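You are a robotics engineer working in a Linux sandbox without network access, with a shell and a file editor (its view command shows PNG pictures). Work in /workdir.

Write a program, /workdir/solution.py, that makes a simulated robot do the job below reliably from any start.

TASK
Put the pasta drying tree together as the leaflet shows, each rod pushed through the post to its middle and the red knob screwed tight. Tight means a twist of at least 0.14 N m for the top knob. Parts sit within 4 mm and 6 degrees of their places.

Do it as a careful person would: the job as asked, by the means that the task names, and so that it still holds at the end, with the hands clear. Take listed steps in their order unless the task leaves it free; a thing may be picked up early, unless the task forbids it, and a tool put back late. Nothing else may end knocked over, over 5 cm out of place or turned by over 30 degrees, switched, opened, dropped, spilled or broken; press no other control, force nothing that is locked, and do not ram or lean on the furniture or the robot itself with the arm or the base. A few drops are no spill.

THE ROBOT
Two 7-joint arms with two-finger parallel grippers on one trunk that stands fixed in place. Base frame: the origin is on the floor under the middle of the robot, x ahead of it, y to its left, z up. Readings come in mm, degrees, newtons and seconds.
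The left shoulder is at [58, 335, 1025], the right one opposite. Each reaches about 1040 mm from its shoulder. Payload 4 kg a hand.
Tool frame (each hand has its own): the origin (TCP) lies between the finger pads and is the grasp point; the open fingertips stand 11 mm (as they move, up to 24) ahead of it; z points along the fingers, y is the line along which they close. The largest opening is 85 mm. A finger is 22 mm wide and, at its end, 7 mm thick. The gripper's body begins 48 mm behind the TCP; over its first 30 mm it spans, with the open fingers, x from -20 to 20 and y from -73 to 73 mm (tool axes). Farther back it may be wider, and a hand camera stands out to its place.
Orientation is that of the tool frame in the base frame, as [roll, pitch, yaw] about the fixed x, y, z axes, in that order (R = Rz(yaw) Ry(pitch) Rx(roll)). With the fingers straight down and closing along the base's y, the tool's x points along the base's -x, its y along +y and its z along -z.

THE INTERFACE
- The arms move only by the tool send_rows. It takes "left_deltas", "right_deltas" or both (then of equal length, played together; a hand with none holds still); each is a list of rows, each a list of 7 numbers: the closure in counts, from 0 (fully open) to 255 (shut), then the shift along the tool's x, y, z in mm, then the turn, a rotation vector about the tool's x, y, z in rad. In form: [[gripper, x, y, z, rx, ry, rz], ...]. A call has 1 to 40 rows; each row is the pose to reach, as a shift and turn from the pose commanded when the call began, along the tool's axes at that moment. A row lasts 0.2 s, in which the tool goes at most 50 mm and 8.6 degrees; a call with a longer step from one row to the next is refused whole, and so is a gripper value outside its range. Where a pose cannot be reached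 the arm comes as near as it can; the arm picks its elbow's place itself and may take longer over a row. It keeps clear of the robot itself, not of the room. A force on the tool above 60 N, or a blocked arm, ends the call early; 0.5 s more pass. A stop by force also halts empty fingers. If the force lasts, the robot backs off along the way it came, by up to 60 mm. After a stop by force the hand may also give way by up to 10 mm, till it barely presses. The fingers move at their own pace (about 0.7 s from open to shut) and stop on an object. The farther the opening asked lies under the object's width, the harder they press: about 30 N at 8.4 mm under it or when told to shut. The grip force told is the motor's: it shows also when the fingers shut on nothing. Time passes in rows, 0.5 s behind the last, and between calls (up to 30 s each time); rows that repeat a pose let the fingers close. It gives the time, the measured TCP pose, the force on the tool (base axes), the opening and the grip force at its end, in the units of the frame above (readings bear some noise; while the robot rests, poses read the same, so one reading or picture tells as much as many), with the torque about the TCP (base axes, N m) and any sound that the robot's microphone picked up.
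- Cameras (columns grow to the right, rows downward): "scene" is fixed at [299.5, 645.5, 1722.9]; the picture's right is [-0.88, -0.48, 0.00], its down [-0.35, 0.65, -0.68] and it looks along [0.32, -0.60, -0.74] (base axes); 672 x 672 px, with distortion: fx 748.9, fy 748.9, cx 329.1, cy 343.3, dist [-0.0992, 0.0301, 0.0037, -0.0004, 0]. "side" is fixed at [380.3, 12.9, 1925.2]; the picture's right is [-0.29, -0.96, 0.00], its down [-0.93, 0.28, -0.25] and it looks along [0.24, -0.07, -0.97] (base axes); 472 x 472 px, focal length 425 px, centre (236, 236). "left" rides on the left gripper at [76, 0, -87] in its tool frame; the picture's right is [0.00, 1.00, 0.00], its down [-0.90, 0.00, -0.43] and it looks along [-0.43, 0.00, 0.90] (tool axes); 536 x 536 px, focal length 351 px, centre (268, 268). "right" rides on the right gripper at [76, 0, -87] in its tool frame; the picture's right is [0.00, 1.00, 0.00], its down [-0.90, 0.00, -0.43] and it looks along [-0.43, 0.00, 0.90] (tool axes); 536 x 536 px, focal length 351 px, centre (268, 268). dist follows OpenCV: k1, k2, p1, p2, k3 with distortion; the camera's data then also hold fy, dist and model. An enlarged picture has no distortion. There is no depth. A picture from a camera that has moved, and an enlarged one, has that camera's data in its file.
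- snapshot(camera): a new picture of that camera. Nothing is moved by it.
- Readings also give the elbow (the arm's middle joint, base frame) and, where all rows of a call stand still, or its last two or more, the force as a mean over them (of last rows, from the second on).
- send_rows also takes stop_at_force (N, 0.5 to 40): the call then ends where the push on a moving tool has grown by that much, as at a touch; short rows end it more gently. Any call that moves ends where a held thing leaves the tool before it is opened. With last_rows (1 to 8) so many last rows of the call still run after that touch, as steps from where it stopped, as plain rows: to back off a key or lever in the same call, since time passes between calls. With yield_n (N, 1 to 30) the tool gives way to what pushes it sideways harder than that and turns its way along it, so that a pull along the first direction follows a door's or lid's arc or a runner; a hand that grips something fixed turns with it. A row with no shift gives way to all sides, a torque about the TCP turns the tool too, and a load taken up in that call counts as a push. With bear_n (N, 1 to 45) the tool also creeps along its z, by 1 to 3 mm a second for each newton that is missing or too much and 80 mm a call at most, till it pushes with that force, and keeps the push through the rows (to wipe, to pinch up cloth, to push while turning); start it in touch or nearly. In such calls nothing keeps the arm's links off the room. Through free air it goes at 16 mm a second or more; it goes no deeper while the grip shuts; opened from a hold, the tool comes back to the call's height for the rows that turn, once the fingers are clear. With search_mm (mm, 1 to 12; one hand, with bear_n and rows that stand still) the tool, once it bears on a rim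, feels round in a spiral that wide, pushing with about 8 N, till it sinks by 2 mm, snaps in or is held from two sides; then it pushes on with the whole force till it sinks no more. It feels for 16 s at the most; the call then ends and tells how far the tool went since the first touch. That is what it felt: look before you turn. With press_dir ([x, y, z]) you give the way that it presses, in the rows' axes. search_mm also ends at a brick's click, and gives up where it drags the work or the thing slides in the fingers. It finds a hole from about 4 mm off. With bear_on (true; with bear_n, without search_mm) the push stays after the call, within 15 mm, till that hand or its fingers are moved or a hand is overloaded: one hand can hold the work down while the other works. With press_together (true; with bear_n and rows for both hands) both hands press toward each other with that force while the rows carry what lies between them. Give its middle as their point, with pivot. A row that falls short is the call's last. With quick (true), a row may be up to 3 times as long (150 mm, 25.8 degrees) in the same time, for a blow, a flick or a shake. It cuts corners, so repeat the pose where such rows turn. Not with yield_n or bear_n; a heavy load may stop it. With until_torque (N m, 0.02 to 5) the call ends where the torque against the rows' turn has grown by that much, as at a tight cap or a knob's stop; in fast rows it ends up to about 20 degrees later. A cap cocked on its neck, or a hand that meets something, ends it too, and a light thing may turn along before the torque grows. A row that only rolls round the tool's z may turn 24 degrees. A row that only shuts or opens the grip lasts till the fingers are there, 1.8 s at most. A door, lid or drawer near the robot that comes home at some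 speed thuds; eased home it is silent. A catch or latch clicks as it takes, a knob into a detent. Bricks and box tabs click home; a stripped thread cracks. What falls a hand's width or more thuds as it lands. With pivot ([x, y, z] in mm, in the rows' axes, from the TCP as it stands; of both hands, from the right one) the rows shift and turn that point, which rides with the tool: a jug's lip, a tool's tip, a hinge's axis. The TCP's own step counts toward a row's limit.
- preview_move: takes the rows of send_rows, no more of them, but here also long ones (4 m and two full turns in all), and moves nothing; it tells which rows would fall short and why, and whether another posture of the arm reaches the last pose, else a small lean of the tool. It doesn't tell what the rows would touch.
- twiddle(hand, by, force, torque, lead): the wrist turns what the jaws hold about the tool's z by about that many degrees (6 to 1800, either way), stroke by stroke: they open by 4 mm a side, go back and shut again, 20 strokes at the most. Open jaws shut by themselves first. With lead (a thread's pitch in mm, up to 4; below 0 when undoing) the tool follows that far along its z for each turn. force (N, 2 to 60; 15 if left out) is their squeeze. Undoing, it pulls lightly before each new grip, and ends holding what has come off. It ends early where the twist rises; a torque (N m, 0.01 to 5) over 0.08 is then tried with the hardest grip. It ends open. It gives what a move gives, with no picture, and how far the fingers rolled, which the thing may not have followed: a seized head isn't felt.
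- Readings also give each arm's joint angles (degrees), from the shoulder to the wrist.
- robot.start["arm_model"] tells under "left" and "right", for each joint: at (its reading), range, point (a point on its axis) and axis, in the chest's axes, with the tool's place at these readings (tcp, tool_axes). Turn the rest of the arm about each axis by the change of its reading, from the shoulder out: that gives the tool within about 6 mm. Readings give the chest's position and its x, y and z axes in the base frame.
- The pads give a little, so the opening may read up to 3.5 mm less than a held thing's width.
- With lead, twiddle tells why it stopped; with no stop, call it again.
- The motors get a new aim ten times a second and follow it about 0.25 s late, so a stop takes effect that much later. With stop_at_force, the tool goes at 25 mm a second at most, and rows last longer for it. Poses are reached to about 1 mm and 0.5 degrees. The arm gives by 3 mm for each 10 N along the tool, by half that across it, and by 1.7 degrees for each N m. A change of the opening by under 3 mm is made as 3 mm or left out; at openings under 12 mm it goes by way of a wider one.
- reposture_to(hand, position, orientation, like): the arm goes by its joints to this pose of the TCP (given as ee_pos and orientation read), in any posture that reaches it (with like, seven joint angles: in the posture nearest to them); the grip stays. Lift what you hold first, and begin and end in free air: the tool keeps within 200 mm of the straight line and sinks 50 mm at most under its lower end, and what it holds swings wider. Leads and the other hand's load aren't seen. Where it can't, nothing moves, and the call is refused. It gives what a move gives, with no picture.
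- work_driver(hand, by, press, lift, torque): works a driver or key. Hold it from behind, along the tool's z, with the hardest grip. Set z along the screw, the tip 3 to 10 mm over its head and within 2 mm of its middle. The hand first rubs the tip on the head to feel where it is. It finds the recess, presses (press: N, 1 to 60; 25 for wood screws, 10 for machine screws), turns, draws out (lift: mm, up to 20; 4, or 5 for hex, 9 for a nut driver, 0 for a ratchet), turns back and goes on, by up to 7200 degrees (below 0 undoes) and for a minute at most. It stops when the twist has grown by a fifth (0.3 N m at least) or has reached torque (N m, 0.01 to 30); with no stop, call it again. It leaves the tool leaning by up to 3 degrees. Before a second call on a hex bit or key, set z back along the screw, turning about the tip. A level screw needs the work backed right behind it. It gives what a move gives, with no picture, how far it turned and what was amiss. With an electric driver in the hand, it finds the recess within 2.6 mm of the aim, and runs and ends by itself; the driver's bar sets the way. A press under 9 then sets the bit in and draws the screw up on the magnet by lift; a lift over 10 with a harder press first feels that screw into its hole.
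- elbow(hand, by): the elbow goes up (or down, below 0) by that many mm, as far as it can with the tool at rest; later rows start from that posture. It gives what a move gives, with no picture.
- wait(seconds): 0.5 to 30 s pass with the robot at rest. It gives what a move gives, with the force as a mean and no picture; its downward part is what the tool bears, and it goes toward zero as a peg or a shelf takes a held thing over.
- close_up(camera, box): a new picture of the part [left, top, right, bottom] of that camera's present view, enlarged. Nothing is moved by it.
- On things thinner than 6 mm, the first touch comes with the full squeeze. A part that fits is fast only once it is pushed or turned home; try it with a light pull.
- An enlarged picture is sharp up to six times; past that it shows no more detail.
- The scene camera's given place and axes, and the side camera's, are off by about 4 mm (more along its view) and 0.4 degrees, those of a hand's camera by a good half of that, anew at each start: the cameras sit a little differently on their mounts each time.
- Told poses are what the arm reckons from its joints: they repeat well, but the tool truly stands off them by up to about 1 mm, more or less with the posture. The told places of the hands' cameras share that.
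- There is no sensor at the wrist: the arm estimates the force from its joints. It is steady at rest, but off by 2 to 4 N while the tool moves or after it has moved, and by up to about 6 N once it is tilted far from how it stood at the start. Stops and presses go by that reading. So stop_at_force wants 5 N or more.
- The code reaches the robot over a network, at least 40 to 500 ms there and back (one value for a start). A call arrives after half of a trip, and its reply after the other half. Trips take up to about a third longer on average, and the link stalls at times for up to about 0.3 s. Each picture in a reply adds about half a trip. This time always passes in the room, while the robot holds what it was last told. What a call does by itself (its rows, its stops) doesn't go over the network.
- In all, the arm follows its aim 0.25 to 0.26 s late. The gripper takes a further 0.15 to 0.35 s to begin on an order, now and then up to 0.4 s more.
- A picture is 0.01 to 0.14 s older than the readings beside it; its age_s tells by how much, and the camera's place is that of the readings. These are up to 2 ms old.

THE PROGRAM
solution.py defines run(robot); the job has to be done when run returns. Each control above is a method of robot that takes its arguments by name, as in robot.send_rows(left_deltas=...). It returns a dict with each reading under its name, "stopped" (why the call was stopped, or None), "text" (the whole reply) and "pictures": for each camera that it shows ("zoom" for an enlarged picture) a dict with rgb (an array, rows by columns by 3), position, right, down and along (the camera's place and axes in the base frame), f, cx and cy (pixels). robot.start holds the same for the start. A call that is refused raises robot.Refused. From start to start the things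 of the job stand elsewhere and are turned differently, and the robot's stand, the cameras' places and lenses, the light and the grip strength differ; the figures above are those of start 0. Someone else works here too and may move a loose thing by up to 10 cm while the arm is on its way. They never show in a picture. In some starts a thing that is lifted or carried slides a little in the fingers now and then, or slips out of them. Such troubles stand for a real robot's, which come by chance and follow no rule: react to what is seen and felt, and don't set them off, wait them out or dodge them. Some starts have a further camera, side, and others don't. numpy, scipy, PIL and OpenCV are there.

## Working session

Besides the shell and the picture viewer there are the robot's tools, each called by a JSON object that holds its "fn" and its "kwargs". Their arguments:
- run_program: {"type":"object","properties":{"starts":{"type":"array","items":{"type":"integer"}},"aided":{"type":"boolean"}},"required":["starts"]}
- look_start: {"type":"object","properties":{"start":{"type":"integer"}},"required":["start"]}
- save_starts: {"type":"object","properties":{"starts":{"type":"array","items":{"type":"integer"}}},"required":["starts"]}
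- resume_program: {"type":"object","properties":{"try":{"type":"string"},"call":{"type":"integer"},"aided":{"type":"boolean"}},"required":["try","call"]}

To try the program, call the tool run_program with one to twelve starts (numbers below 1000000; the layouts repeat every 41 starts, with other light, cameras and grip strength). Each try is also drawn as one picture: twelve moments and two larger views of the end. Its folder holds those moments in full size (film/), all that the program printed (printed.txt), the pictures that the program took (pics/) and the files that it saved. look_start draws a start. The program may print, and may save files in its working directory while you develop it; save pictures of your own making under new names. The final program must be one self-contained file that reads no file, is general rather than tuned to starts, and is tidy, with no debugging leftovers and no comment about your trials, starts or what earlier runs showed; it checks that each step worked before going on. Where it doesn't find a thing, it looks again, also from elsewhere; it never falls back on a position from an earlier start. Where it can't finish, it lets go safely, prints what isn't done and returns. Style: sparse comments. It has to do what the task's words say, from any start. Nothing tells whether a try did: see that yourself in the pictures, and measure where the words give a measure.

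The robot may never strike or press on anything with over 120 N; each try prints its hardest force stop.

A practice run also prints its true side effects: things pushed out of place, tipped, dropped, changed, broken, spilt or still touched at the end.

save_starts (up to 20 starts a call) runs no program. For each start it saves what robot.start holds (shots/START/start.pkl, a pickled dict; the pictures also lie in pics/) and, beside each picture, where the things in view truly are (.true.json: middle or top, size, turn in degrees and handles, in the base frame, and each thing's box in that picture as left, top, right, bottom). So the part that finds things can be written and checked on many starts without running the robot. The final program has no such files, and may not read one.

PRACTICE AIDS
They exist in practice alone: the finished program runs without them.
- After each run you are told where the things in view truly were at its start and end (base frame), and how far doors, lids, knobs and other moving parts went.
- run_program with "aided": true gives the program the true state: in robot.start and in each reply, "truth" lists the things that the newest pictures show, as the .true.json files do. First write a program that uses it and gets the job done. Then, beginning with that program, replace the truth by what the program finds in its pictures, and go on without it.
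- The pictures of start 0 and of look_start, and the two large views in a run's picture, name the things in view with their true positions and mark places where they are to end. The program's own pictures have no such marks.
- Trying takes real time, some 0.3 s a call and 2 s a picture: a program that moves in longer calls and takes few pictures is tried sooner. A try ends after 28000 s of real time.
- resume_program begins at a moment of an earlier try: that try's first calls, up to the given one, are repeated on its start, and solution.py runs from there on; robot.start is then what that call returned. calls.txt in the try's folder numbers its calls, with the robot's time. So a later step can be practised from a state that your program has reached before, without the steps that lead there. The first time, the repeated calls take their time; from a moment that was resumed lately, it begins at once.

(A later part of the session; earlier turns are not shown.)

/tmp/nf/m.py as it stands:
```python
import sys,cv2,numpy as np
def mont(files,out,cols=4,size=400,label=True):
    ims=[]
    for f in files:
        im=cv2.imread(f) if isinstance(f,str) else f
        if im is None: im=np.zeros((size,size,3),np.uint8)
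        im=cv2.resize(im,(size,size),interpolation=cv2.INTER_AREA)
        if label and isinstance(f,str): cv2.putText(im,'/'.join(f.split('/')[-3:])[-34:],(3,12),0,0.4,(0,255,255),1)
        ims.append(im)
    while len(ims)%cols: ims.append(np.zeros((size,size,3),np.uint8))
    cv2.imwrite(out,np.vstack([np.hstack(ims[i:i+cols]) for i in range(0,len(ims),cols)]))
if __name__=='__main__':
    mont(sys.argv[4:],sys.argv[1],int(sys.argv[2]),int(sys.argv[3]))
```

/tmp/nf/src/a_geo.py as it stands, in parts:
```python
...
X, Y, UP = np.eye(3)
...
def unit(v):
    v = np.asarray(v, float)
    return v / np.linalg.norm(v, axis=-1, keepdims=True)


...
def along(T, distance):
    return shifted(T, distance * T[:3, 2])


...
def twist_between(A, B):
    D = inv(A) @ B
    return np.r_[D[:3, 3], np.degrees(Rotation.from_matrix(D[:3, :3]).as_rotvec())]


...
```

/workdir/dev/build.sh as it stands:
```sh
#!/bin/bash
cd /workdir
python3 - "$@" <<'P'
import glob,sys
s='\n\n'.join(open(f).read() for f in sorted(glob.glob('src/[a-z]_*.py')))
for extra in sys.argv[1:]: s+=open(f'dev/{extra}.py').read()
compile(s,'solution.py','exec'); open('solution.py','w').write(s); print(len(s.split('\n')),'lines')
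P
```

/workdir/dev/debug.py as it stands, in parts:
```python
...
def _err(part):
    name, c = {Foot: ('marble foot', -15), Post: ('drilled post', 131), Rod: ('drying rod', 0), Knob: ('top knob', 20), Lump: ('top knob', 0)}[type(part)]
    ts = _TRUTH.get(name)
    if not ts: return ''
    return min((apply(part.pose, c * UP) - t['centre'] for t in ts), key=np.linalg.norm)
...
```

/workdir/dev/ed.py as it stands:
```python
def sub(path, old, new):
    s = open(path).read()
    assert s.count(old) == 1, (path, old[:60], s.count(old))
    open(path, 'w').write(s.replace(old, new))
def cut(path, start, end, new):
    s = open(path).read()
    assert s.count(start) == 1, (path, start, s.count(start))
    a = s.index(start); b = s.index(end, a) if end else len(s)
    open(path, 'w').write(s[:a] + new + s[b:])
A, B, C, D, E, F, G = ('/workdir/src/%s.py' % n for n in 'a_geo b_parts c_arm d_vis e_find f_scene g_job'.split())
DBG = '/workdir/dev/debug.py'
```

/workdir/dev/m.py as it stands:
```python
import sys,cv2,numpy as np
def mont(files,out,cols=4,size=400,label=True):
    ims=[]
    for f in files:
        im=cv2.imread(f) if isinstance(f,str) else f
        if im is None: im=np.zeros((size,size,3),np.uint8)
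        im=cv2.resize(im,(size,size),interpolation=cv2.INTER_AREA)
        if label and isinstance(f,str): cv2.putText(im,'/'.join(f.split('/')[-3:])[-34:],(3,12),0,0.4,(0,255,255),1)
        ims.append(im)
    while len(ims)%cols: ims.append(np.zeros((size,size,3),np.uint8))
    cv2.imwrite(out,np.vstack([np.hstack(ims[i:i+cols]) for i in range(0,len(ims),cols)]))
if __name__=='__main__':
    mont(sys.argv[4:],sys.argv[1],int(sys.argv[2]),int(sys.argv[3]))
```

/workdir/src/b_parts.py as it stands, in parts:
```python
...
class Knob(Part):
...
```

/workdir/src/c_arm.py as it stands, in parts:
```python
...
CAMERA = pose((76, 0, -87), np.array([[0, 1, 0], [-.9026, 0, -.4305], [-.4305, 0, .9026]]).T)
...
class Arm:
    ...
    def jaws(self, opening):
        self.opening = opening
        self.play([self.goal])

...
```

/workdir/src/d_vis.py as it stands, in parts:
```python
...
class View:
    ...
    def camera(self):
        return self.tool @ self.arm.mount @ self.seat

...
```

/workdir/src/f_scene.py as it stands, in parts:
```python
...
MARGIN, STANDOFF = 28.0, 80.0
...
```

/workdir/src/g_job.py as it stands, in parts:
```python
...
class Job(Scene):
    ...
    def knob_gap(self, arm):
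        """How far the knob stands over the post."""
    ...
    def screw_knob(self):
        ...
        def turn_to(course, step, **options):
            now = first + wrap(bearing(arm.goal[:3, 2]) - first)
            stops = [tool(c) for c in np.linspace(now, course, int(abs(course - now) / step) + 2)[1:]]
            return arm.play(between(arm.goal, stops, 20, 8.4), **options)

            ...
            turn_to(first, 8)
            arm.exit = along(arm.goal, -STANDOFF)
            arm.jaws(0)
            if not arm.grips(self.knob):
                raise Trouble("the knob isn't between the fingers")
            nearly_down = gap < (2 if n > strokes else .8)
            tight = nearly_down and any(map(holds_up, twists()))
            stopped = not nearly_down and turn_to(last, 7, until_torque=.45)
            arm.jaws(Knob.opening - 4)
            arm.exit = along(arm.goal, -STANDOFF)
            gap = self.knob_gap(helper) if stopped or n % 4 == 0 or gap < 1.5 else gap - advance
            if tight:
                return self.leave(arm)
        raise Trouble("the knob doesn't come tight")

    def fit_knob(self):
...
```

View /tmp/a.png

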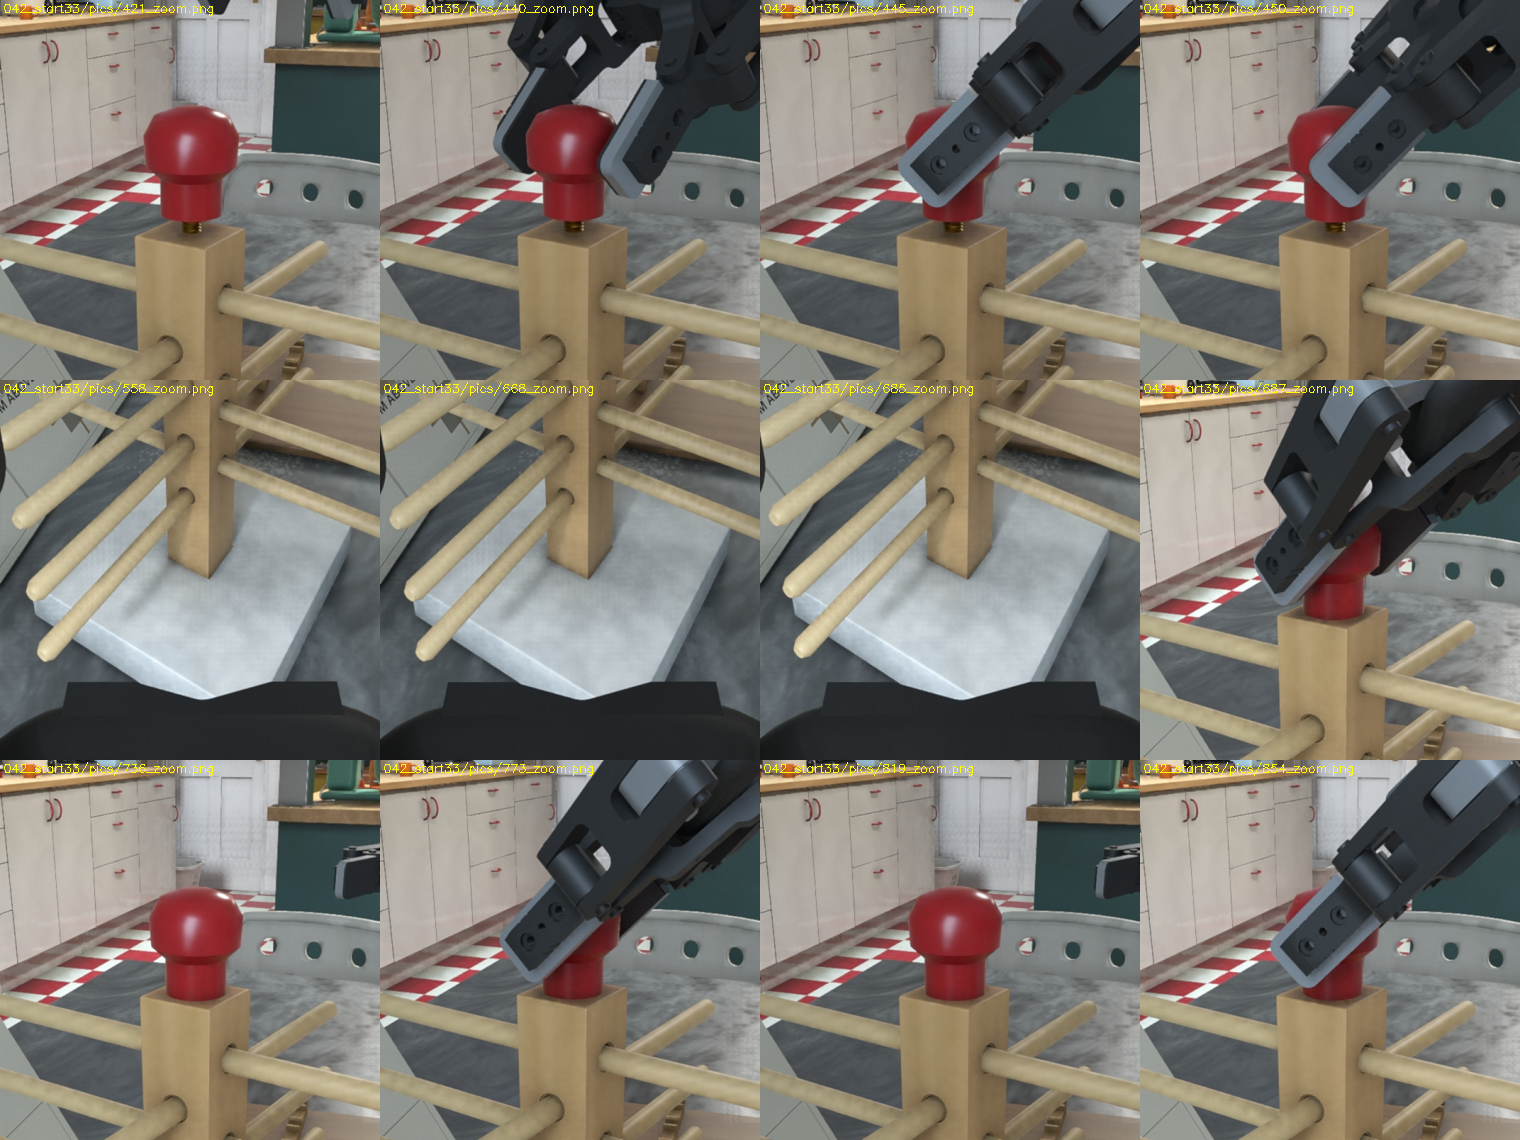

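```bash
cd /workdir/dev && python3 - <<'P'
from ed import *
sub(G,"""            arm.jaws(Knob.opening - 4)
            arm.exit = along(arm.goal, -STANDOFF)
            gap = self.knob_gap(helper) if stopped or n % 4 == 0 or gap < 1.5 else gap - advance
""","""            arm.jaws(Knob.opening - 4)
            if stopped or tight:
                # Short of the stroke's end, a finger would hide the knob from the camera.
                turn_to(last, 8)
            arm.exit = along(arm.goal, -STANDOFF)
            gap = self.knob_gap(helper) if stopped or n % 4 == 0 or gap < 1.5 else gap - advance
""")
P
cd /workdir; cat dev/late.py; echo ----; cat dev/debug.py | head -120; sed -n 380,400p runs/042_start33/calls.txt | tr '\n' ';'
```

```text
# ---- practice only: begin with the rods already fitted
def _prep(self):
    self.foot = Foot(pose((688.7, 51.4, 770), turn(UP, 145))); self.boards = [Board(pose((742, 354, 750), turn(UP, 2))), Board(pose((734, -249, 750), turn(UP, 186)))]
    self.unseen = [block(pose((0, 51, 0)), (915, -330, 0), (1200, 330, TABLE + 290))]
    self.post = Post(self.seat()); self.standing = True; self.fitted = [Rod(pose()) for _ in range(8)]; self.offsets = [0.] * 8; self.straighten(); self.finished = 8
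    for h in ('left', 'right'):
        self.robot.start['pictures'][h] = self.robot.snapshot(camera=h)['pictures'][h]
    self.robot.snapshot(camera='scene'); print([t['centre'] for t in _TRUTH['drying rod']])
    self.survey()
    self.robot.snapshot(camera='scene'); print([t['centre'] for t in _TRUTH['drying rod']])
Job.prepare = _prep
Job.ready_knob = lambda s: None
Job.fit_rod = lambda s, i: None
----


# ---- dev hooks
import time as _t, traceback as _tb, json as _json
np.set_printoptions(precision=1, suppress=True, linewidth=200)
_LOG = open('log.txt', 'w')
_TRUTH = {}
_N = [0]
def log(*a):
    print(*a, file=_LOG, flush=True)
def _draw(v, parts, tag):
    im = v.rgb[..., ::-1].astype(np.uint8).copy()
    for part in parts:
        if part is not None:
            p, n = v.edges(part, part.pose)
            for u in v.project(apply(part.pose, p)):
                cv2.circle(im, tuple((u * 16).astype(int).tolist()), 12, (0, 255, 0), -1, cv2.LINE_AA, 4)
    _N[0] += 1
    cv2.imwrite(f'v{_N[0]:03d}_{tag}.jpg', im)
def _err(part):
    name, c = {Foot: ('marble foot', -15), Post: ('drilled post', 131), Rod: ('drying rod', 0), Knob: ('top knob', 20), Lump: ('top knob', 0)}[type(part)]
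    ts = _TRUTH.get(name)
    if not ts: return ''
    return min((apply(part.pose, c * UP) - t['centre'] for t in ts), key=np.linalg.norm)
class _Spy:
    def __init__(s, r): s.r = r; s.start = r.start; s.Refused = r.Refused; s.calls = 0; s.time = 0; s.q = {}
    def __getattr__(s, k):
        f = getattr(s.r, k)
        def g(**kw):
            s.calls += 1
            try: rep = f(**kw)
            except s.Refused as e:
                log('  REFUSED', k, e, kw.get('hand'), s.q.get(kw.get('hand')), np.array(kw.get('like', [])), np.array(kw.get('position', []))); raise
            dt = rep.get('time', s.time) - s.time; s.time = rep.get('time', s.time)
            if k == 'reposture_to':
                q = np.array(rep[kw['hand'] + '_joint angles']); dq = np.abs(q - s.q.get(kw['hand'], q)).max()
                s.note = f'dq {dq:.0f} dt {dt:.1f} miss {np.abs(q - kw["like"]).max():.0f}'
            for h in ('left', 'right'):
                if h + '_joint angles' in rep: s.q[h] = np.array(rep[h + '_joint angles'])
            if rep.get('truth'):
                _TRUTH.clear()
                for t in rep['truth']: _TRUTH.setdefault(t['name'], []).append(t)
            if k == 'preview_move':
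                if 'fall short' in rep['text']: log('  preview', s.calls, rep['text'][:200].replace('\n', ' '))
            else:
                extra = [l for l in rep['text'].split('\n') if l and not l.startswith(('time', 'left_', 'right_', 'chest', 'left joints', 'right joints'))] if k not in ('snapshot', 'close_up') else []
                h = kw.get('hand') or ('left' if 'left_deltas' in kw else 'right')
                if extra or k == 'reposture_to' or 'until_torque' in kw or 'stop_at_force' in kw:
                    log(f'  {s.calls} {k[:4]} {h[0]}', rep.get(h + '_ee_pos'), 'F', rep.get(h + '_wrist_force'), 'M', rep.get(h + '_ft_torque'), rep.get(h + '_finger_gap'), np.round(rep.get(h + '_joint angles', [])).astype(int), ' '.join(extra)[:160], s.note if k == 'reposture_to' else '')
            return rep
        return g
_views = []
def _wrap(cls, name, after=None):
    f = getattr(cls, name)
    def g(self, *a, **k):
        t0 = _t.process_time(); n = len(_views)
        try: r = f(self, *a, **k)
        except Trouble as e:
            log(f'!! {name} call {self.robot.calls} t={self.robot.time}: {e}')
            if after and name in ('gauge', 'grasp', 'measure_rods', 'knob_gap'): after(self, None, _views[n:], *a)
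            raise
        except Exception:
            log(_tb.format_exc()); raise
        if name != 'travel': log(f'{name} call {self.robot.calls} t={self.robot.time} cpu {_t.process_time() - t0:.1f}', after(self, r, _views[n:], *a) if after else '')
        return r
    setattr(cls, name, g)
_look = Scene.look
def look(self, *a, **k):
    v = _look(self, *a, **k); _views.append(v)
    if len(_views) > 20: _views[-21] = None
    if len(_views) > 6 and _views[-7]: _views[-7].slopes = {}
    return v
Scene.look = look
_pol = polish
_SH = [None]
def polish(*a, **k):
    _SH[0] = r = _pol(*a, **k); return r
def _sh(): return np.round(100 * _SH[0]).astype(int).tolist()
import pickle as _pk
def _light(v):
    return dict(png=cv2.imencode('.png', v.rgb.astype(np.uint8))[1], lens=v.lens, camera=v.camera, tool=v.tool, name=v.arm.name,
                screens=[(getattr(t, 'name', ''), id(t), b) for t, b in v.screens])
def _dump(tag, vs, parts, **k):
    _pk.dump(dict(views=[_light(v) for v in vs], parts=[(type(p).__name__, id(p), p.pose) for p in parts], truth=dict(_TRUTH), **k),
             open(f'd{_N[0]:03d}_{tag}.pkl', 'wb'))
def _unmoved(self, r, vs, arm, pts):
    for v in vs: _draw(v, [self.post, arm.held], 'unmoved')
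    return f'{r} {_sh()} base {_err(self.post)} held {_err(arm.held)}'
def _gauge(self, r, vs, arm, base, pts):
    _dump('gauge', vs, [base, arm.held], prior=arm.pose @ self._grip, tool=arm.pose)
    for v in vs: _draw(v, [base, arm.held], 'gauge')
    return f'{_sh()} base {_err(base)} held {_err(arm.held)} grip {twist_between(self._grip, arm.grip)} basetilt {tilt(base.pose):.1f}'
def _grasp(self, r, vs, plan):
    self._grip = plan.grip
    for v in vs: _draw(v, [plan.part], 'grasp')
    return f'{_sh()} {_err(plan.part)} gap {plan.arm.gap}'
def _plan(self, p, vs, *a):
    return p and f'{p.arm.name} {p.hold} cost {p.cost:.0f} at {p.part.middle} pick {bearing(p.pick[:3,2]):.0f}/{np.degrees(-np.arcsin(.9999*p.pick[2,2])):.0f} place {bearing(p.place[:3,2]):.0f}/{np.degrees(-np.arcsin(p.place[2,2])):.0f} roll {np.degrees(np.arcsin(p.place[2,1])):.0f}'
def _ident(self, r, vs, views):
    for v in views: _draw(v, self.parts() + self.boards, 'survey')
    for v in vs: _draw(v, [self.knob], 'knob')
    return f'{bool(r)} foot {self.foot.middle} {bearing(self.foot.pose[:3,0]):.0f} post {self.post and self.post.middle} standing {self.standing} loose {len(self.loose)} odd {[r.middle for r in self.loose if abs(r.middle[2]-769)>.1]} fitted {len(self.fitted)} knob {self.knob and (self.knob.middle, round(tilt(self.knob.pose)), _err(self.knob))}'
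def _meas(self, r, vs, arm, idx, *a):
    idx = [i for i in idx if i < len(self.fitted)]
    _dump('rods', vs, [self.post] + [self.fitted[i] for i in idx], idx=idx)
    for v in vs: _draw(v, [self.post] + [self.fitted[i] for i in idx], 'rods')
    return f'{_sh()} {np.array(self.offsets)} {[_err(self.fitted[i]) for i in idx]}'
def _gap(self, r, vs, arm):
    for v in vs: _draw(v, [self.post, self.knob], 'gap')
    return f'{_sh()} {r} {[(t["centre"], t["yaw"]) for t in _TRUTH.get("top knob", []) + _TRUTH.get("drilled post", [])]}'
def _watch(self, r, vs, arm, pts, course, *a):
    z = (arm.pose @ CAMERA)[:3, 2]
    return f'{arm.name} wanted {course:.0f} got {bearing(z):.0f}/{-np.degrees(np.arcsin(z[2])) - 11:.0f} q {np.round(arm.read("joint angles")).astype(int)}'
_wrap(Job, 'gauge', _gauge); _wrap(Scene, 'grasp', _grasp); _wrap(Job, 'plan_for', _plan); _wrap(Job, 'identify', _ident)
_wrap(Job, 'unmoved', _unmoved); _wrap(Job, 'measure_rods', _meas); _wrap(Job, 'knob_gap', _gap); _wrap(Scene, 'watch', _watch)
_wrap(Job, 'widest_stroke', lambda s, r, v: (r[0].name, *r[1:]))
for _n in ('prepare', 'stand_post', 'thread_rod', 'place_knob', 'screw_knob', 'lay_out', 'fetch_knob', 'let_go', 'check_rods'): _wrap(Job, _n)
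def _quiet(name):
    f = getattr(Scene, name)
    def g(self, arm, *a, **k):
380 712.8 s send_rows;381 713.8 s send_rows;382 716.2 s send_rows;383 717.6 s send_rows;384 718.9 s send_rows;385 720.2 s send_rows;386 721.4 s send_rows;387 722.9 s send_rows;388 724.1 s send_rows;389 725.3 s send_rows;390 726.6 s send_rows;391 727.8 s send_rows;392 731.2 s send_rows;393 733.0 s send_rows;394 734.3 s send_rows;395 735.6 s send_rows;396 735.7 s close_up;397 736.8 s send_rows;398 738.7 s send_rows;399 743.0 s send_rows;400 744.4 s send_rows;
```

```bash
cd /workdir && dev/build.sh && awk 'length > 120' solution.py; diff dev/clean_040.py solution.py; cp solution.py dev/clean_043.py; ls runs | sed 's/.*start//' | sort -n | uniq | tr '\n' ' '; echo; ls shots | sort -n | tr '\n' ' '
```

```text
2018 lines
1954a1955,1957
>             if stopped or tight:
>                 # Short of the stroke's end, a finger would hide the knob from the camera.
>                 turn_to(last, 8)
0 1 3 4 7 11 15 16 19 20 21 22 23 24 25 26 27 28 29 30 31 32 33 34 35 41 43 44 45 46 47 48 49 50 51 52 53 54 55 57 58 59 60 82 83 84 85 86 87 88 89 90 91 135 174 222 
0 1 2 3 4 5 6 7 8 9 10 11 12 13 14 15 16 17 18 19 20 21 22 23 41 42 43 44 45 46 47 48 49 50 51 52 53 54 55 56 57 58 59 60 
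```

{"fn": "run_program", "kwargs": {"starts": [33,36,37,38], "aided": false}}

```text
start 33: the program ran to its end; ended at 1595 s after 933 calls; force stops 0; side effects: none; picture: runs/043_start33/film.png
truly, at the start (base frame, mm): marble foot middle [744.0, -55.0, 755.0], turned -12.0 degrees; drilled post middle [681.0, 144.0, 766.0], turned -89.0 degrees; drying rod middle [677.0, 347.0, 769.0], turned -89.0 degrees; drying rod middle [678.0, 302.0, 769.0], turned -89.0 degrees; drying rod middle [678.0, 257.0, 769.0], turned -89.0 degrees; drying rod middle [679.0, 212.0, 769.0], turned -89.0 degrees; drying rod middle [691.0, -452.0, 769.0], turned -85.0 degrees; drying rod middle [687.0, -408.0, 769.0], turned -85.0 degrees; drying rod middle [683.0, -363.0, 769.0], turned -85.0 degrees; drying rod middle [679.0, -318.0, 769.0], turned -85.0 degrees; top knob middle [714.0, -154.0, 761.0], turned 10.0 degrees; rod board middle [682.0, -348.0, 755.0], turned -85.0 degrees; post board middle [679.0, 242.0, 755.0], turned -89.0 degrees
truly, at the end (base frame, mm): marble foot middle [744.0, -55.0, 755.0], turned -12.0 degrees; drilled post middle [743.0, -55.0, 877.0], turned -102.0 degrees; drying rod middle [744.0, -55.0, 970.0], turned -103.0 degrees; drying rod middle [743.0, -55.0, 930.0], turned -103.0 degrees; drying rod middle [743.0, -55.0, 890.0], turned -102.0 degrees; drying rod middle [743.0, -55.0, 850.0], turned -103.0 degrees; drying rod middle [743.0, -56.0, 830.0], turned -13.0 degrees; drying rod middle [743.0, -56.0, 870.0], turned -13.0 degrees; drying rod middle [743.0, -56.0, 910.0], turned -13.0 degrees; drying rod middle [743.0, -56.0, 950.0], turned -13.0 degrees; top knob middle [743.0, -55.0, 1016.0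], turned -52.0 degrees; rod board middle [682.0, -348.0, 755.0], turned -85.0 degrees
fit rod 1: rod 1 doesn't go into the post
screw the knob on: the knob isn't on the stud
screw the knob on: the knob isn't on the stud
The tree is put together.

start 36: the program ran to its end; ended at 1581 s after 698 calls; force stops 0; side effects: none; picture: runs/043_start36/film.png
truly, at the start (base frame, mm): marble foot middle [723.0, -3.0, 755.0], turned 56.0 degrees; drilled post middle [672.0, 187.0, 766.0], turned -99.0 degrees; drying rod middle [703.0, 388.0, 769.0], turned -99.0 degrees; drying rod middle [696.0, 343.0, 769.0], turned -99.0 degrees; drying rod middle [689.0, 299.0, 769.0], turned -99.0 degrees; drying rod middle [682.0, 255.0, 769.0], turned -99.0 degrees; drying rod middle [683.0, -421.0, 769.0], turned -94.0 degrees; drying rod middle [686.0, -376.0, 769.0], turned -94.0 degrees; drying rod middle [690.0, -332.0, 769.0], turned -94.0 degrees; drying rod middle [693.0, -287.0, 769.0], turned -94.0 degrees; top knob middle [758.0, -247.0, 770.0], turned 59.0 degrees; post board middle [686.0, 284.0, 755.0], turned -99.0 degrees; rod board middle [691.0, -317.0, 755.0], turned -94.0 degrees
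truly, at the end (base frame, mm): marble foot middle [724.0, -1.0, 755.0], turned 56.0 degrees; drilled post middle [724.0, -2.0, 877.0], turned -124.0 degrees; drying rod middle [703.0, 388.0, 769.0], turned -99.0 degrees; drying rod middle [696.0, 343.0, 769.0], turned -99.0 degrees; drying rod middle [689.0, 299.0, 769.0], turned -99.0 degrees; drying rod middle [682.0, 255.0, 769.0], turned -99.0 degrees; drying rod middle [683.0, -420.0, 769.0], turned -94.0 degrees; drying rod middle [686.0, -376.0, 769.0], turned -94.0 degrees; drying rod middle [690.0, -331.0, 769.0], turned -94.0 degrees; drying rod middle [714.0, -286.0, 769.0], turned -95.0 degrees; top knob middle [758.0, -246.0, 770.0], turned 59.0 degrees; rod board middle [691.0, -315.0, 755.0], turned -95.0 degrees; post board middle [686.0, 284.0, 755.0], turned -99.0 degrees
fit rod 1: rod 1 doesn't go into the post
fit rod 1: rod 1 doesn't go into the post
fit rod 1: rod 1 doesn't go into the post
fit rod 1: rod 1 doesn't go into the post
fit rod 1: rod 1 doesn't go into the post
fit rod 1: rod 1 doesn't go into the post
fit rod 1: rod 1 doesn't go into the post
Not done: fit rod 1, fit rod 2, fit rod 3, fit rod 4, fit rod 5, fit rod 6, fit rod 7, fit rod 8, screw the knob on, check the rods, clear the hands

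start 37: the program ran to its end; ended at 1114 s after 644 calls; force stops 0; side effects: none; picture: runs/043_start37/film.png
truly, at the start (base frame, mm): marble foot middle [771.0, -52.0, 755.0], turned 17.0 degrees; drilled post middle [728.0, 116.0, 766.0], turned -96.0 degrees; drying rod middle [749.0, 317.0, 769.0], turned -96.0 degrees; drying rod middle [744.0, 273.0, 769.0], turned -96.0 degrees; drying rod middle [739.0, 228.0, 769.0], turned -96.0 degrees; drying rod middle [734.0, 183.0, 769.0], turned -96.0 degrees; drying rod middle [739.0, -452.0, 769.0], turned -94.0 degrees; drying rod middle [742.0, -407.0, 769.0], turned -94.0 degrees; drying rod middle [745.0, -362.0, 769.0], turned -94.0 degrees; drying rod middle [748.0, -317.0, 769.0], turned -94.0 degrees; top knob middle [649.0, -245.0, 770.0], turned 49.0 degrees
truly, at the end (base frame, mm): marble foot middle [771.0, -52.0, 755.0], turned 17.0 degrees; drilled post middle [771.0, -52.0, 877.0], turned -163.0 degrees; drying rod middle [772.0, -52.0, 970.0], turned -164.0 degrees; drying rod middle [772.0, -53.0, 930.0], turned -164.0 degrees; drying rod middle [771.0, -53.0, 890.0], turned -164.0 degrees; drying rod middle [771.0, -50.0, 850.0], turned -164.0 degrees; drying rod middle [770.0, -52.0, 950.0], turned -73.0 degrees; drying rod middle [770.0, -53.0, 910.0], turned -73.0 degrees; drying rod middle [772.0, -52.0, 870.0], turned -72.0 degrees; drying rod middle [771.0, -52.0, 830.0], turned -72.0 degrees; top knob middle [771.0, -52.0, 1016.0], turned 48.0 degrees
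stand the post: the left hand met something on its way to the post
fit rod 3: the rod slipped out of the right hand
The tree is put together.

start 38: the program ran to its end; ended at 1084 s after 606 calls; force stops 0; side effects: none; picture: runs/043_start38/film.png
truly, at the start (base frame, mm): marble foot middle [715.0, 52.0, 755.0], turned -109.0 degrees; drilled post middle [681.0, 207.0, 766.0], turned -88.0 degrees; drying rod middle [672.0, 410.0, 769.0], turned -88.0 degrees; drying rod middle [674.0, 365.0, 769.0], turned -88.0 degrees; drying rod middle [676.0, 320.0, 769.0], turned -88.0 degrees; drying rod middle [677.0, 275.0, 769.0], turned -88.0 degrees; drying rod middle [689.0, -392.0, 769.0], turned -89.0 degrees; drying rod middle [688.0, -347.0, 769.0], turned -89.0 degrees; drying rod middle [687.0, -302.0, 769.0], turned -89.0 degrees; drying rod middle [686.0, -257.0, 769.0], turned -89.0 degrees; top knob middle [601.0, -78.0, 760.0], turned 169.0 degrees; rod board middle [687.0, -287.0, 755.0], turned -89.0 degrees; post board middle [676.0, 305.0, 755.0], turned -88.0 degrees
truly, at the end (base frame, mm): marble foot middle [715.0, 52.0, 755.0], turned -109.0 degrees; drilled post middle [715.0, 52.0, 877.0], turned -110.0 degrees; drying rod middle [716.0, 52.0, 970.0], turned -109.0 degrees; drying rod middle [714.0, 52.0, 930.0], turned -109.0 degrees; drying rod middle [714.0, 52.0, 890.0], turned -110.0 degrees; drying rod middle [714.0, 52.0, 850.0], turned -109.0 degrees; drying rod middle [715.0, 52.0, 910.0], turned -19.0 degrees; drying rod middle [715.0, 51.0, 950.0], turned -21.0 degrees; drying rod middle [715.0, 51.0, 870.0], turned -21.0 degrees; drying rod middle [716.0, 53.0, 830.0], turned -21.0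 degrees; top knob middle [715.0, 52.0, 1016.0], turned -17.0 degrees; post board middle [676.0, 305.0, 755.0], turned -88.0 degrees; rod board middle [687.0, -287.0, 755.0], turned -89.0 degrees
The tree is put together.
```

```bash
cd /workdir; s=36; ls runs/043_start$s/pics | grep -v json | sed 's/.png//; s/_zoom//' | head -70 | tr '\n' ' '; echo; sed -n 84,175p runs/043_start36/calls.txt | sed 's/send_rows/S/; s/close_up/C/; s/preview_move/p/; s/reposture_to/R/' | tr '\n' ';'; echo; sed -n 120,200p dev/debug.py
```

```text
000_left 000_right 000_scene 000_side 006_left 011_left 017_right 022_right 026 031 035 039 048 052 057_left 062_left 067_right 072_right 076 081 086 092 102 103 105 106 112 118 131 132 134 135 139 140 145 146 151 152 156 157 162 163 167 168 183_left 188_left 192_right 197_right 201 208 218 219 223 224 229 230 234 235 239 240 245 246 250 251 255 256 271_left 275_left 279_right 284_right 
84 210.5 s C;85 212.4 s S;86 216.6 s S;87 219.1 s S;88 221.4 s S;89 221.9 s C;90 224.4 s S;91 229.0 s R;92 229.5 s p;93 231.1 s S;94 231.6 s C;95 233.3 s S;96 236.1 s S;97 237.7 s S;98 239.3 s S;99 240.0 s p;100 244.8 s S;101 245.4 s p;102 247.3 s S;103 251.8 s R;104 252.3 s p;105 252.8 s C;106 253.5 s C;107 255.5 s S;108 256.0 s C;109 256.7 s C;110 259.2 s S;111 261.9 s S;112 264.1 s S;113 264.6 s C;114 265.4 s C;115 267.9 s S;116 270.7 s S;117 272.9 s S;118 273.3 s C;119 274.1 s C;120 276.8 s S;121 279.4 s S;122 281.6 s S;123 282.1 s C;124 282.9 s C;125 285.6 s S;126 288.1 s S;127 290.3 s S;128 290.8 s C;129 291.6 s C;130 294.1 s S;131 296.6 s S;132 298.8 s S;133 299.3 s C;134 300.0 s C;135 302.7 s S;136 305.2 s S;137 307.4 s S;138 307.9 s C;139 308.6 s C;140 311.4 s S;141 313.9 s S;142 316.1 s S;143 317.3 s S;144 317.9 s p;145 322.8 s S;146 326.6 s S;147 328.3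 s S;148 330.8 s S;149 335.4 s R;150 339.8 s R;151 340.2 s p;152 340.7 s snapshot;153 344.6 s R;154 348.0 s R;155 348.5 s p;156 349.0 s snapshot;157 351.4 s S;158 356.5 s R;159 357.0 s p;160 357.5 s snapshot;161 362.4 s R;162 366.9 s R;163 367.5 s p;164 368.0 s snapshot;165 373.3 s R;166 376.6 s R;167 377.1 s p;168 377.6 s C;169 392.2 s S;170 395.9 s R;171 399.6 s R;172 400.1 s p;173 401.6 s S;174 402.1 s C;175 403.9 s S;
    def g(self, arm, *a, **k):
        t0 = _t.process_time(); r = f(self, arm, *a, **k)
        if not r or _t.process_time() - t0 > 1.5: log(f'  {name} {arm.name} {r} call {self.robot.calls} cpu {_t.process_time() - t0:.1f}')
        return r
    setattr(Scene, name, g)
for _n in ('glide', 'swing', 'reach'): _quiet(_n)
def _lag(arm): return np.degrees(Rotation.from_matrix(arm.pose[:3, :3] @ arm.goal[:3, :3].T).as_rotvec())[2]
_play = Arm.play
def play(self, poses, **o):
    r = _play(self, poses, **o)
    if self.opening == Knob.opening and 2 <= len(poses) <= 4 and not o and self.goal[2, 3] > 1000: log('idle', self.read('ft_torque')[2], f'{_lag(self):.2f}')
    return r
Arm.play = play
def _ft(self, r, vs, arm):
    if _N[0] % 5 == 0 or r: _draw(vs[0], [self.foot], 'foot')
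    return f'{r} {_sh()} {bearing(self.foot.pose[:3, 0]):.1f} Mz {self.other(arm).read("ft_torque")[2]} lag {_lag(self.other(arm)):.2f} N {self.other(arm).read("finger_force")} {[t["yaw"] for t in _TRUTH.get("marble foot", [])]}'
_wrap(Job, 'foot_turned', _ft)
_wrap(Job, 'shift_rod', lambda s, r, v, i: f'{i}')
_wrap(Scene, 'travel')
_run = run
def run(robot):
    spy = _Spy(robot); _run(spy); print('time', spy.time, 'calls', spy.calls, 'cpu', round(_t.process_time()), 'MB', __import__('resource').getrusage(0).ru_maxrss // 1000)
```

View /workdir/runs/043_start36/film.png

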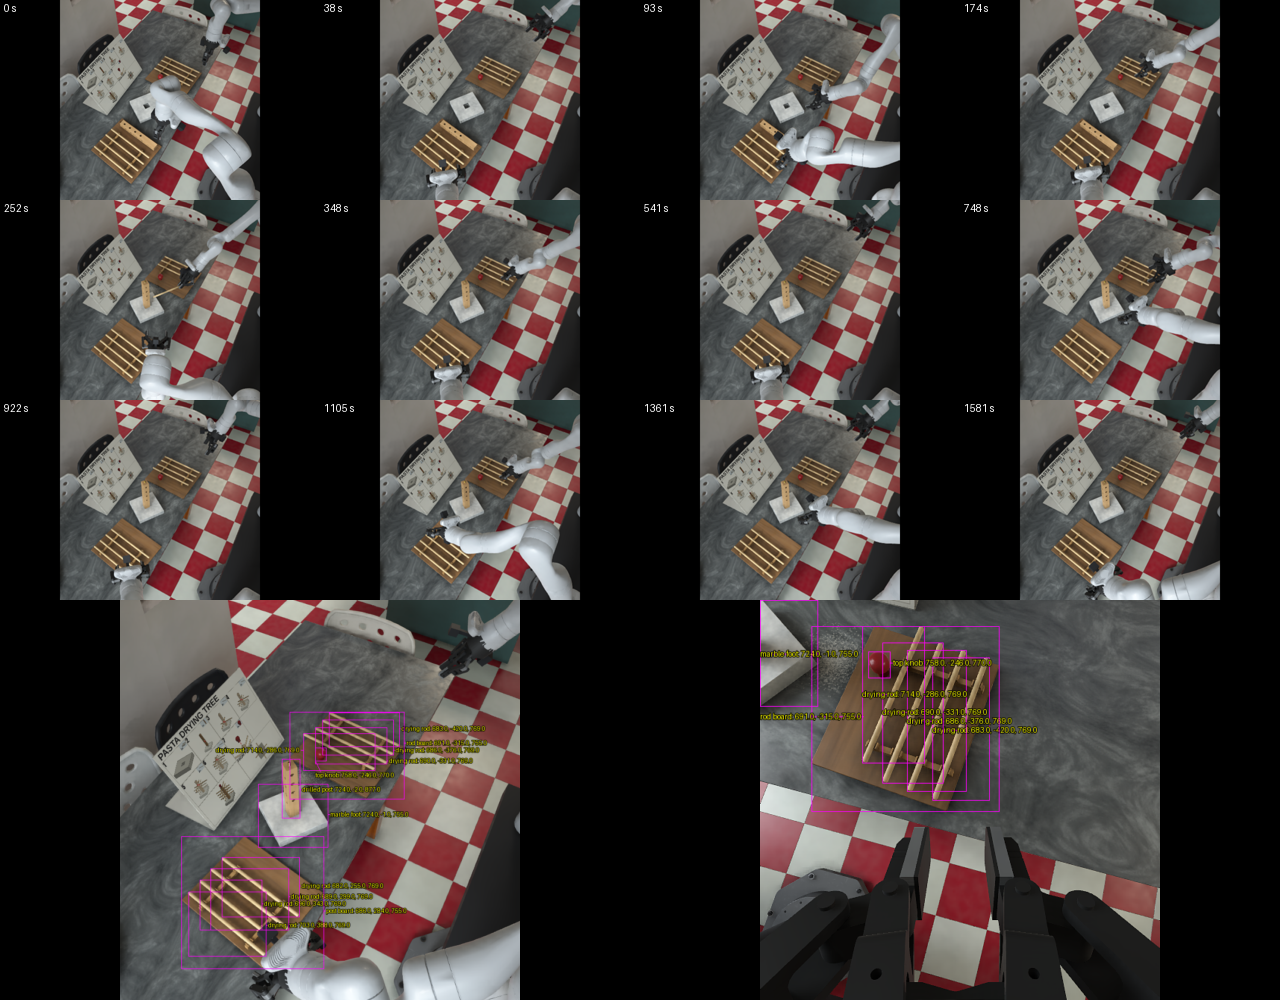

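```bash
cd /workdir && R=runs/043_start36/pics; python3 dev/m.py /tmp/a.png 3 500 $R/118_zoom.png $R/131_zoom.png $R/132_zoom.png $R/134_zoom.png $R/135_zoom.png $R/167_zoom.png $R/168_zoom.png $R/218_zoom.png $R/219_zoom.png; cat $R/134_zoom.json; echo; cat $R/135_zoom.json
```

```text
{"position": [520.5, 242.5, 967.5], "right": [-0.8959, -0.4444, -0.0012], "down": [-0.2416, 0.4893, -0.838], "along": [0.3729, -0.7505, -0.5456], "f": 608.4, "cx": 210.8, "cy": 367.1, "age_s": 0.029}
{"position": [598.2, -198.4, 959.3], "right": [0.8358, -0.5491, -0.0031], "down": [-0.5388, -0.8189, -0.1976], "along": [0.1059, 0.1668, -0.9803], "f": 352.6, "cx": 268.5, "cy": 268.0, "age_s": 0.032}
```

View /tmp/a.png

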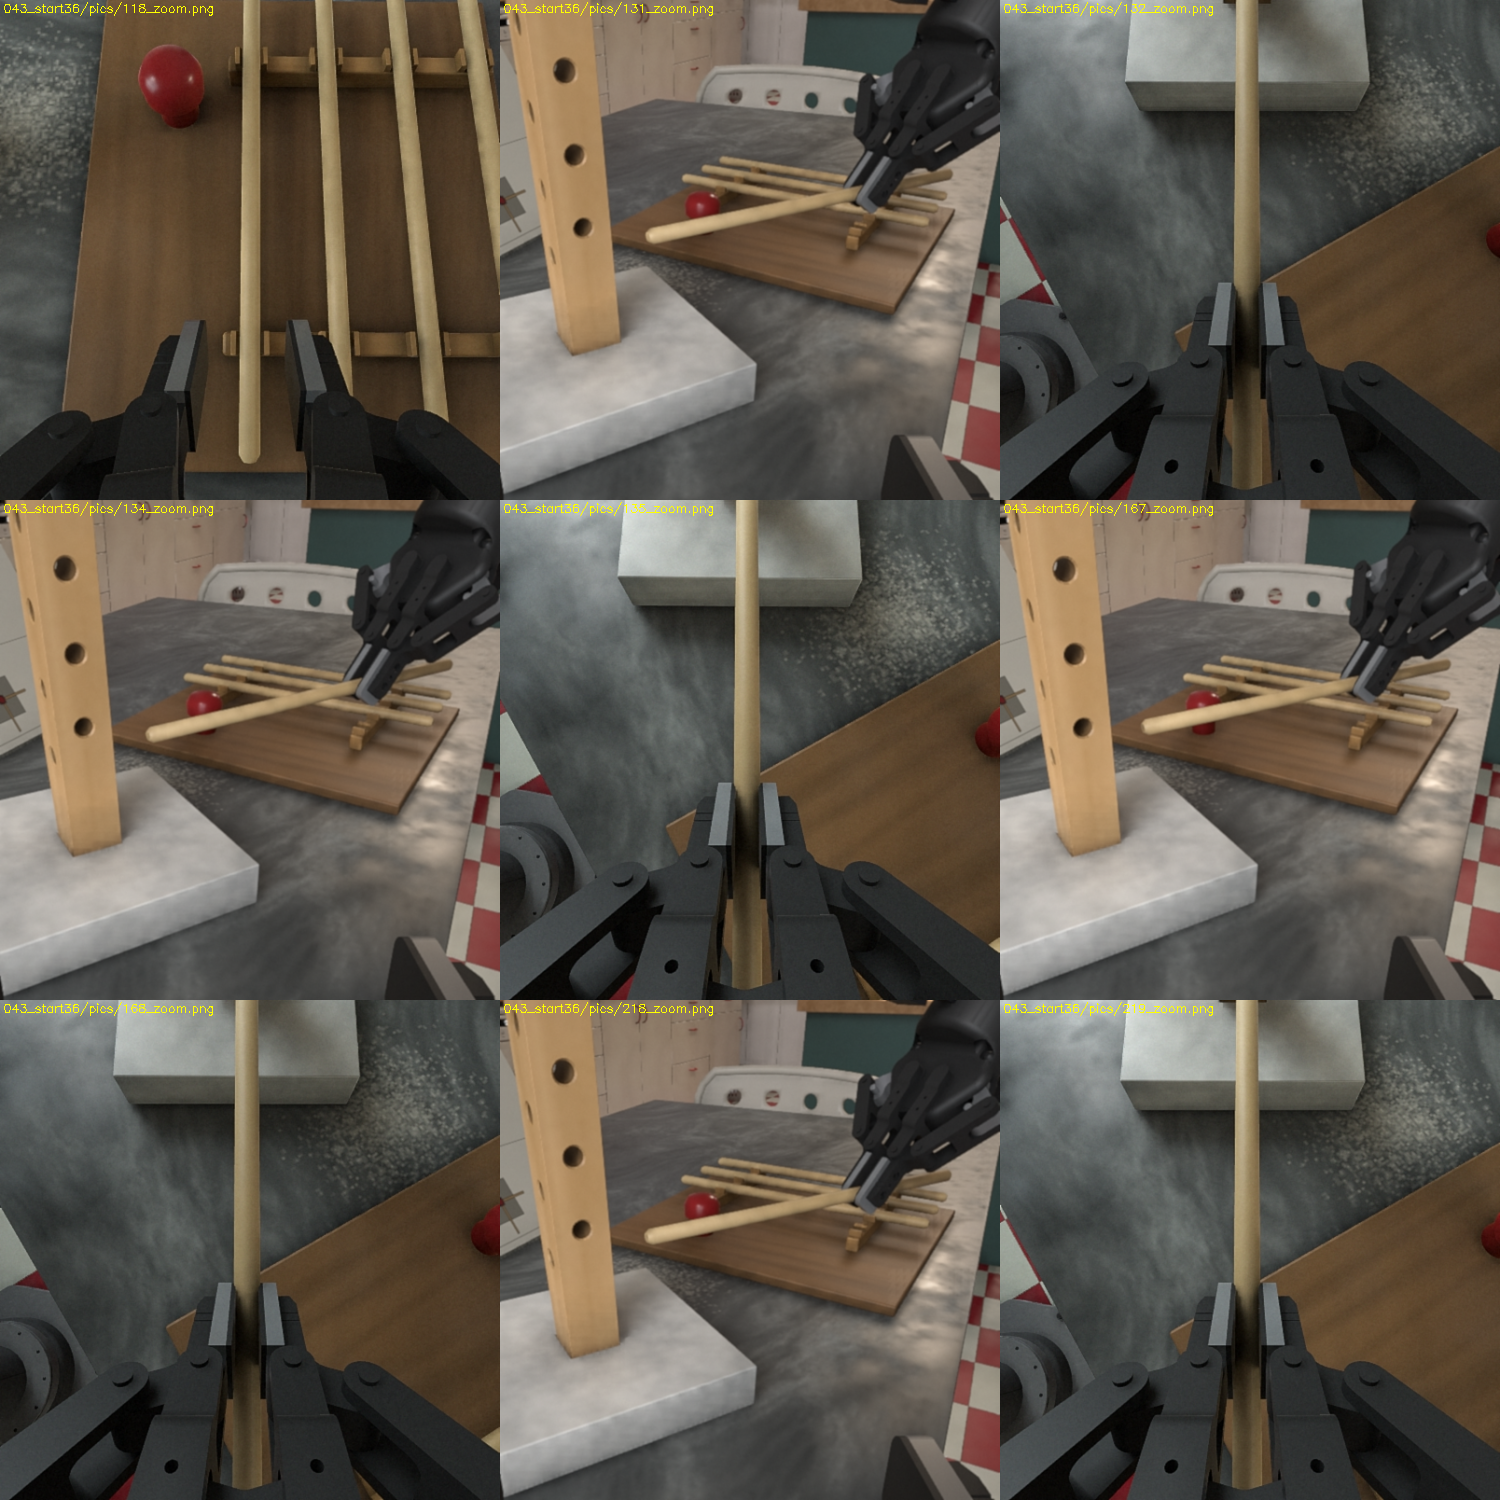

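```bash
cd /workdir && cat > dev/first.py <<'P'

# ---- practice only: stop after the first rods
_thread = Job.thread_rod
_count = [0]
class _Stop(BaseException): pass
def _t(self, i):
    _count[0] += 1
    if _count[0] > 2: raise _Stop()
    return _thread(self, i)
_t0 = _t
import time as _t
Job.thread_rod = _t0
_g0 = Job.gauge
def _g1(self, arm, base, points):
    _g0(self, arm, base, points)
    if base is self.post and isinstance(arm.held, Rod) and _TRUTH.get('drilled post'):
        d = _err(arm.held) - _err(base); a = arm.held.axis
        log(f'   rel err along {d @ a:.1f} across {d @ unit(np.cross(UP, a)):.1f} up {d[2]:.1f} mounts', [twist_between(CAMERA, x.mount @ CAMERA) for x in self.arms])
Job.gauge = _g1
_run2 = run
def run(robot):
    try: _run2(robot)
    except _Stop: print('stopped early')
P
dev/build.sh debug first
```

```text
2182 lines
```

{"fn": "run_program", "kwargs": {"starts": [36,33], "aided": true}}

```text
start 36: the program ran to its end; ended at 712 s after 316 calls; force stops 0; side effects: none; picture: runs/044_start36/film.png
truly, at the start (base frame, mm): marble foot middle [723.0, -3.0, 755.0], turned 56.0 degrees; drilled post middle [672.0, 187.0, 766.0], turned -99.0 degrees; drying rod middle [703.0, 388.0, 769.0], turned -99.0 degrees; drying rod middle [696.0, 343.0, 769.0], turned -99.0 degrees; drying rod middle [689.0, 299.0, 769.0], turned -99.0 degrees; drying rod middle [682.0, 255.0, 769.0], turned -99.0 degrees; drying rod middle [683.0, -421.0, 769.0], turned -94.0 degrees; drying rod middle [686.0, -376.0, 769.0], turned -94.0 degrees; drying rod middle [690.0, -332.0, 769.0], turned -94.0 degrees; drying rod middle [693.0, -287.0, 769.0], turned -94.0 degrees; top knob middle [758.0, -247.0, 770.0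], turned 59.0 degrees; post board middle [686.0, 284.0, 755.0], turned -99.0 degrees; rod board middle [691.0, -317.0, 755.0], turned -94.0 degrees
truly, at the end (base frame, mm): marble foot middle [723.0, -2.0, 755.0], turned 56.0 degrees; drilled post middle [723.0, -3.0, 877.0], turned -124.0 degrees; drying rod middle [703.0, 388.0, 769.0], turned -99.0 degrees; drying rod middle [696.0, 343.0, 769.0], turned -99.0 degrees; drying rod middle [689.0, 299.0, 769.0], turned -99.0 degrees; drying rod middle [682.0, 255.0, 769.0], turned -99.0 degrees; drying rod middle [683.0, -421.0, 769.0], turned -94.0 degrees; drying rod middle [686.0, -376.0, 769.0], turned -94.0 degrees; drying rod middle [690.0, -332.0, 769.0], turned -94.0 degrees; drying rod middle [699.0, -287.0, 769.0], turned -94.0 degrees; top knob middle [758.0, -247.0, 770.0], turned 59.0 degrees; post board middle [686.0, 284.0, 755.0], turned -99.0 degrees; rod board middle [691.0, -317.0, 755.0], turned -94.0 degrees
stand the post: the post doesn't go into the foot
fit rod 1: rod 1 doesn't go into the post
fit rod 1: rod 1 doesn't go into the post
stopped early

start 33: the program ran to its end; ended at 407 s after 197 calls; force stops 0; side effects: none; picture: runs/044_start33/film.png
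truly, at the start (base frame, mm): marble foot middle [744.0, -55.0, 755.0], turned -12.0 degrees; drilled post middle [681.0, 144.0, 766.0], turned -89.0 degrees; drying rod middle [677.0, 347.0, 769.0], turned -89.0 degrees; drying rod middle [678.0, 302.0, 769.0], turned -89.0 degrees; drying rod middle [678.0, 257.0, 769.0], turned -89.0 degrees; drying rod middle [679.0, 212.0, 769.0], turned -89.0 degrees; drying rod middle [691.0, -452.0, 769.0], turned -85.0 degrees; drying rod middle [687.0, -408.0, 769.0], turned -85.0 degrees; drying rod middle [683.0, -363.0, 769.0], turned -85.0 degrees; drying rod middle [679.0, -318.0, 769.0], turned -85.0 degrees; top knob middle [714.0, -154.0, 761.0], turned 10.0 degrees; rod board middle [682.0, -348.0, 755.0], turned -85.0 degrees; post board middle [679.0, 242.0, 755.0], turned -89.0 degrees
truly, at the end (base frame, mm): marble foot middle [744.0, -55.0, 755.0], turned -12.0 degrees; drilled post middle [743.0, -55.0, 877.0], turned -102.0 degrees; drying rod middle [677.0, 347.0, 769.0], turned -89.0 degrees; drying rod middle [678.0, 302.0, 769.0], turned -89.0 degrees; drying rod middle [678.0, 257.0, 769.0], turned -89.0 degrees; drying rod middle [742.0, -54.0, 850.0], turned -102.0 degrees; drying rod middle [743.0, -56.0, 830.0], turned -10.0 degrees; drying rod middle [687.0, -407.0, 769.0], turned -85.0 degrees; drying rod middle [683.0, -363.0, 769.0], turned -85.0 degrees; drying rod middle [679.0, -318.0, 769.0], turned -85.0 degrees; top knob middle [567.0, -284.0, 767.0], turned 29.0 degrees; rod board middle [682.0, -348.0, 755.0], turned -85.0 degrees; post board middle [679.0, 242.0, 755.0], turned -89.0 degrees; leaflet middle [974.0, -55.0, 873.0], turned -84.0 degrees
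stopped early
```

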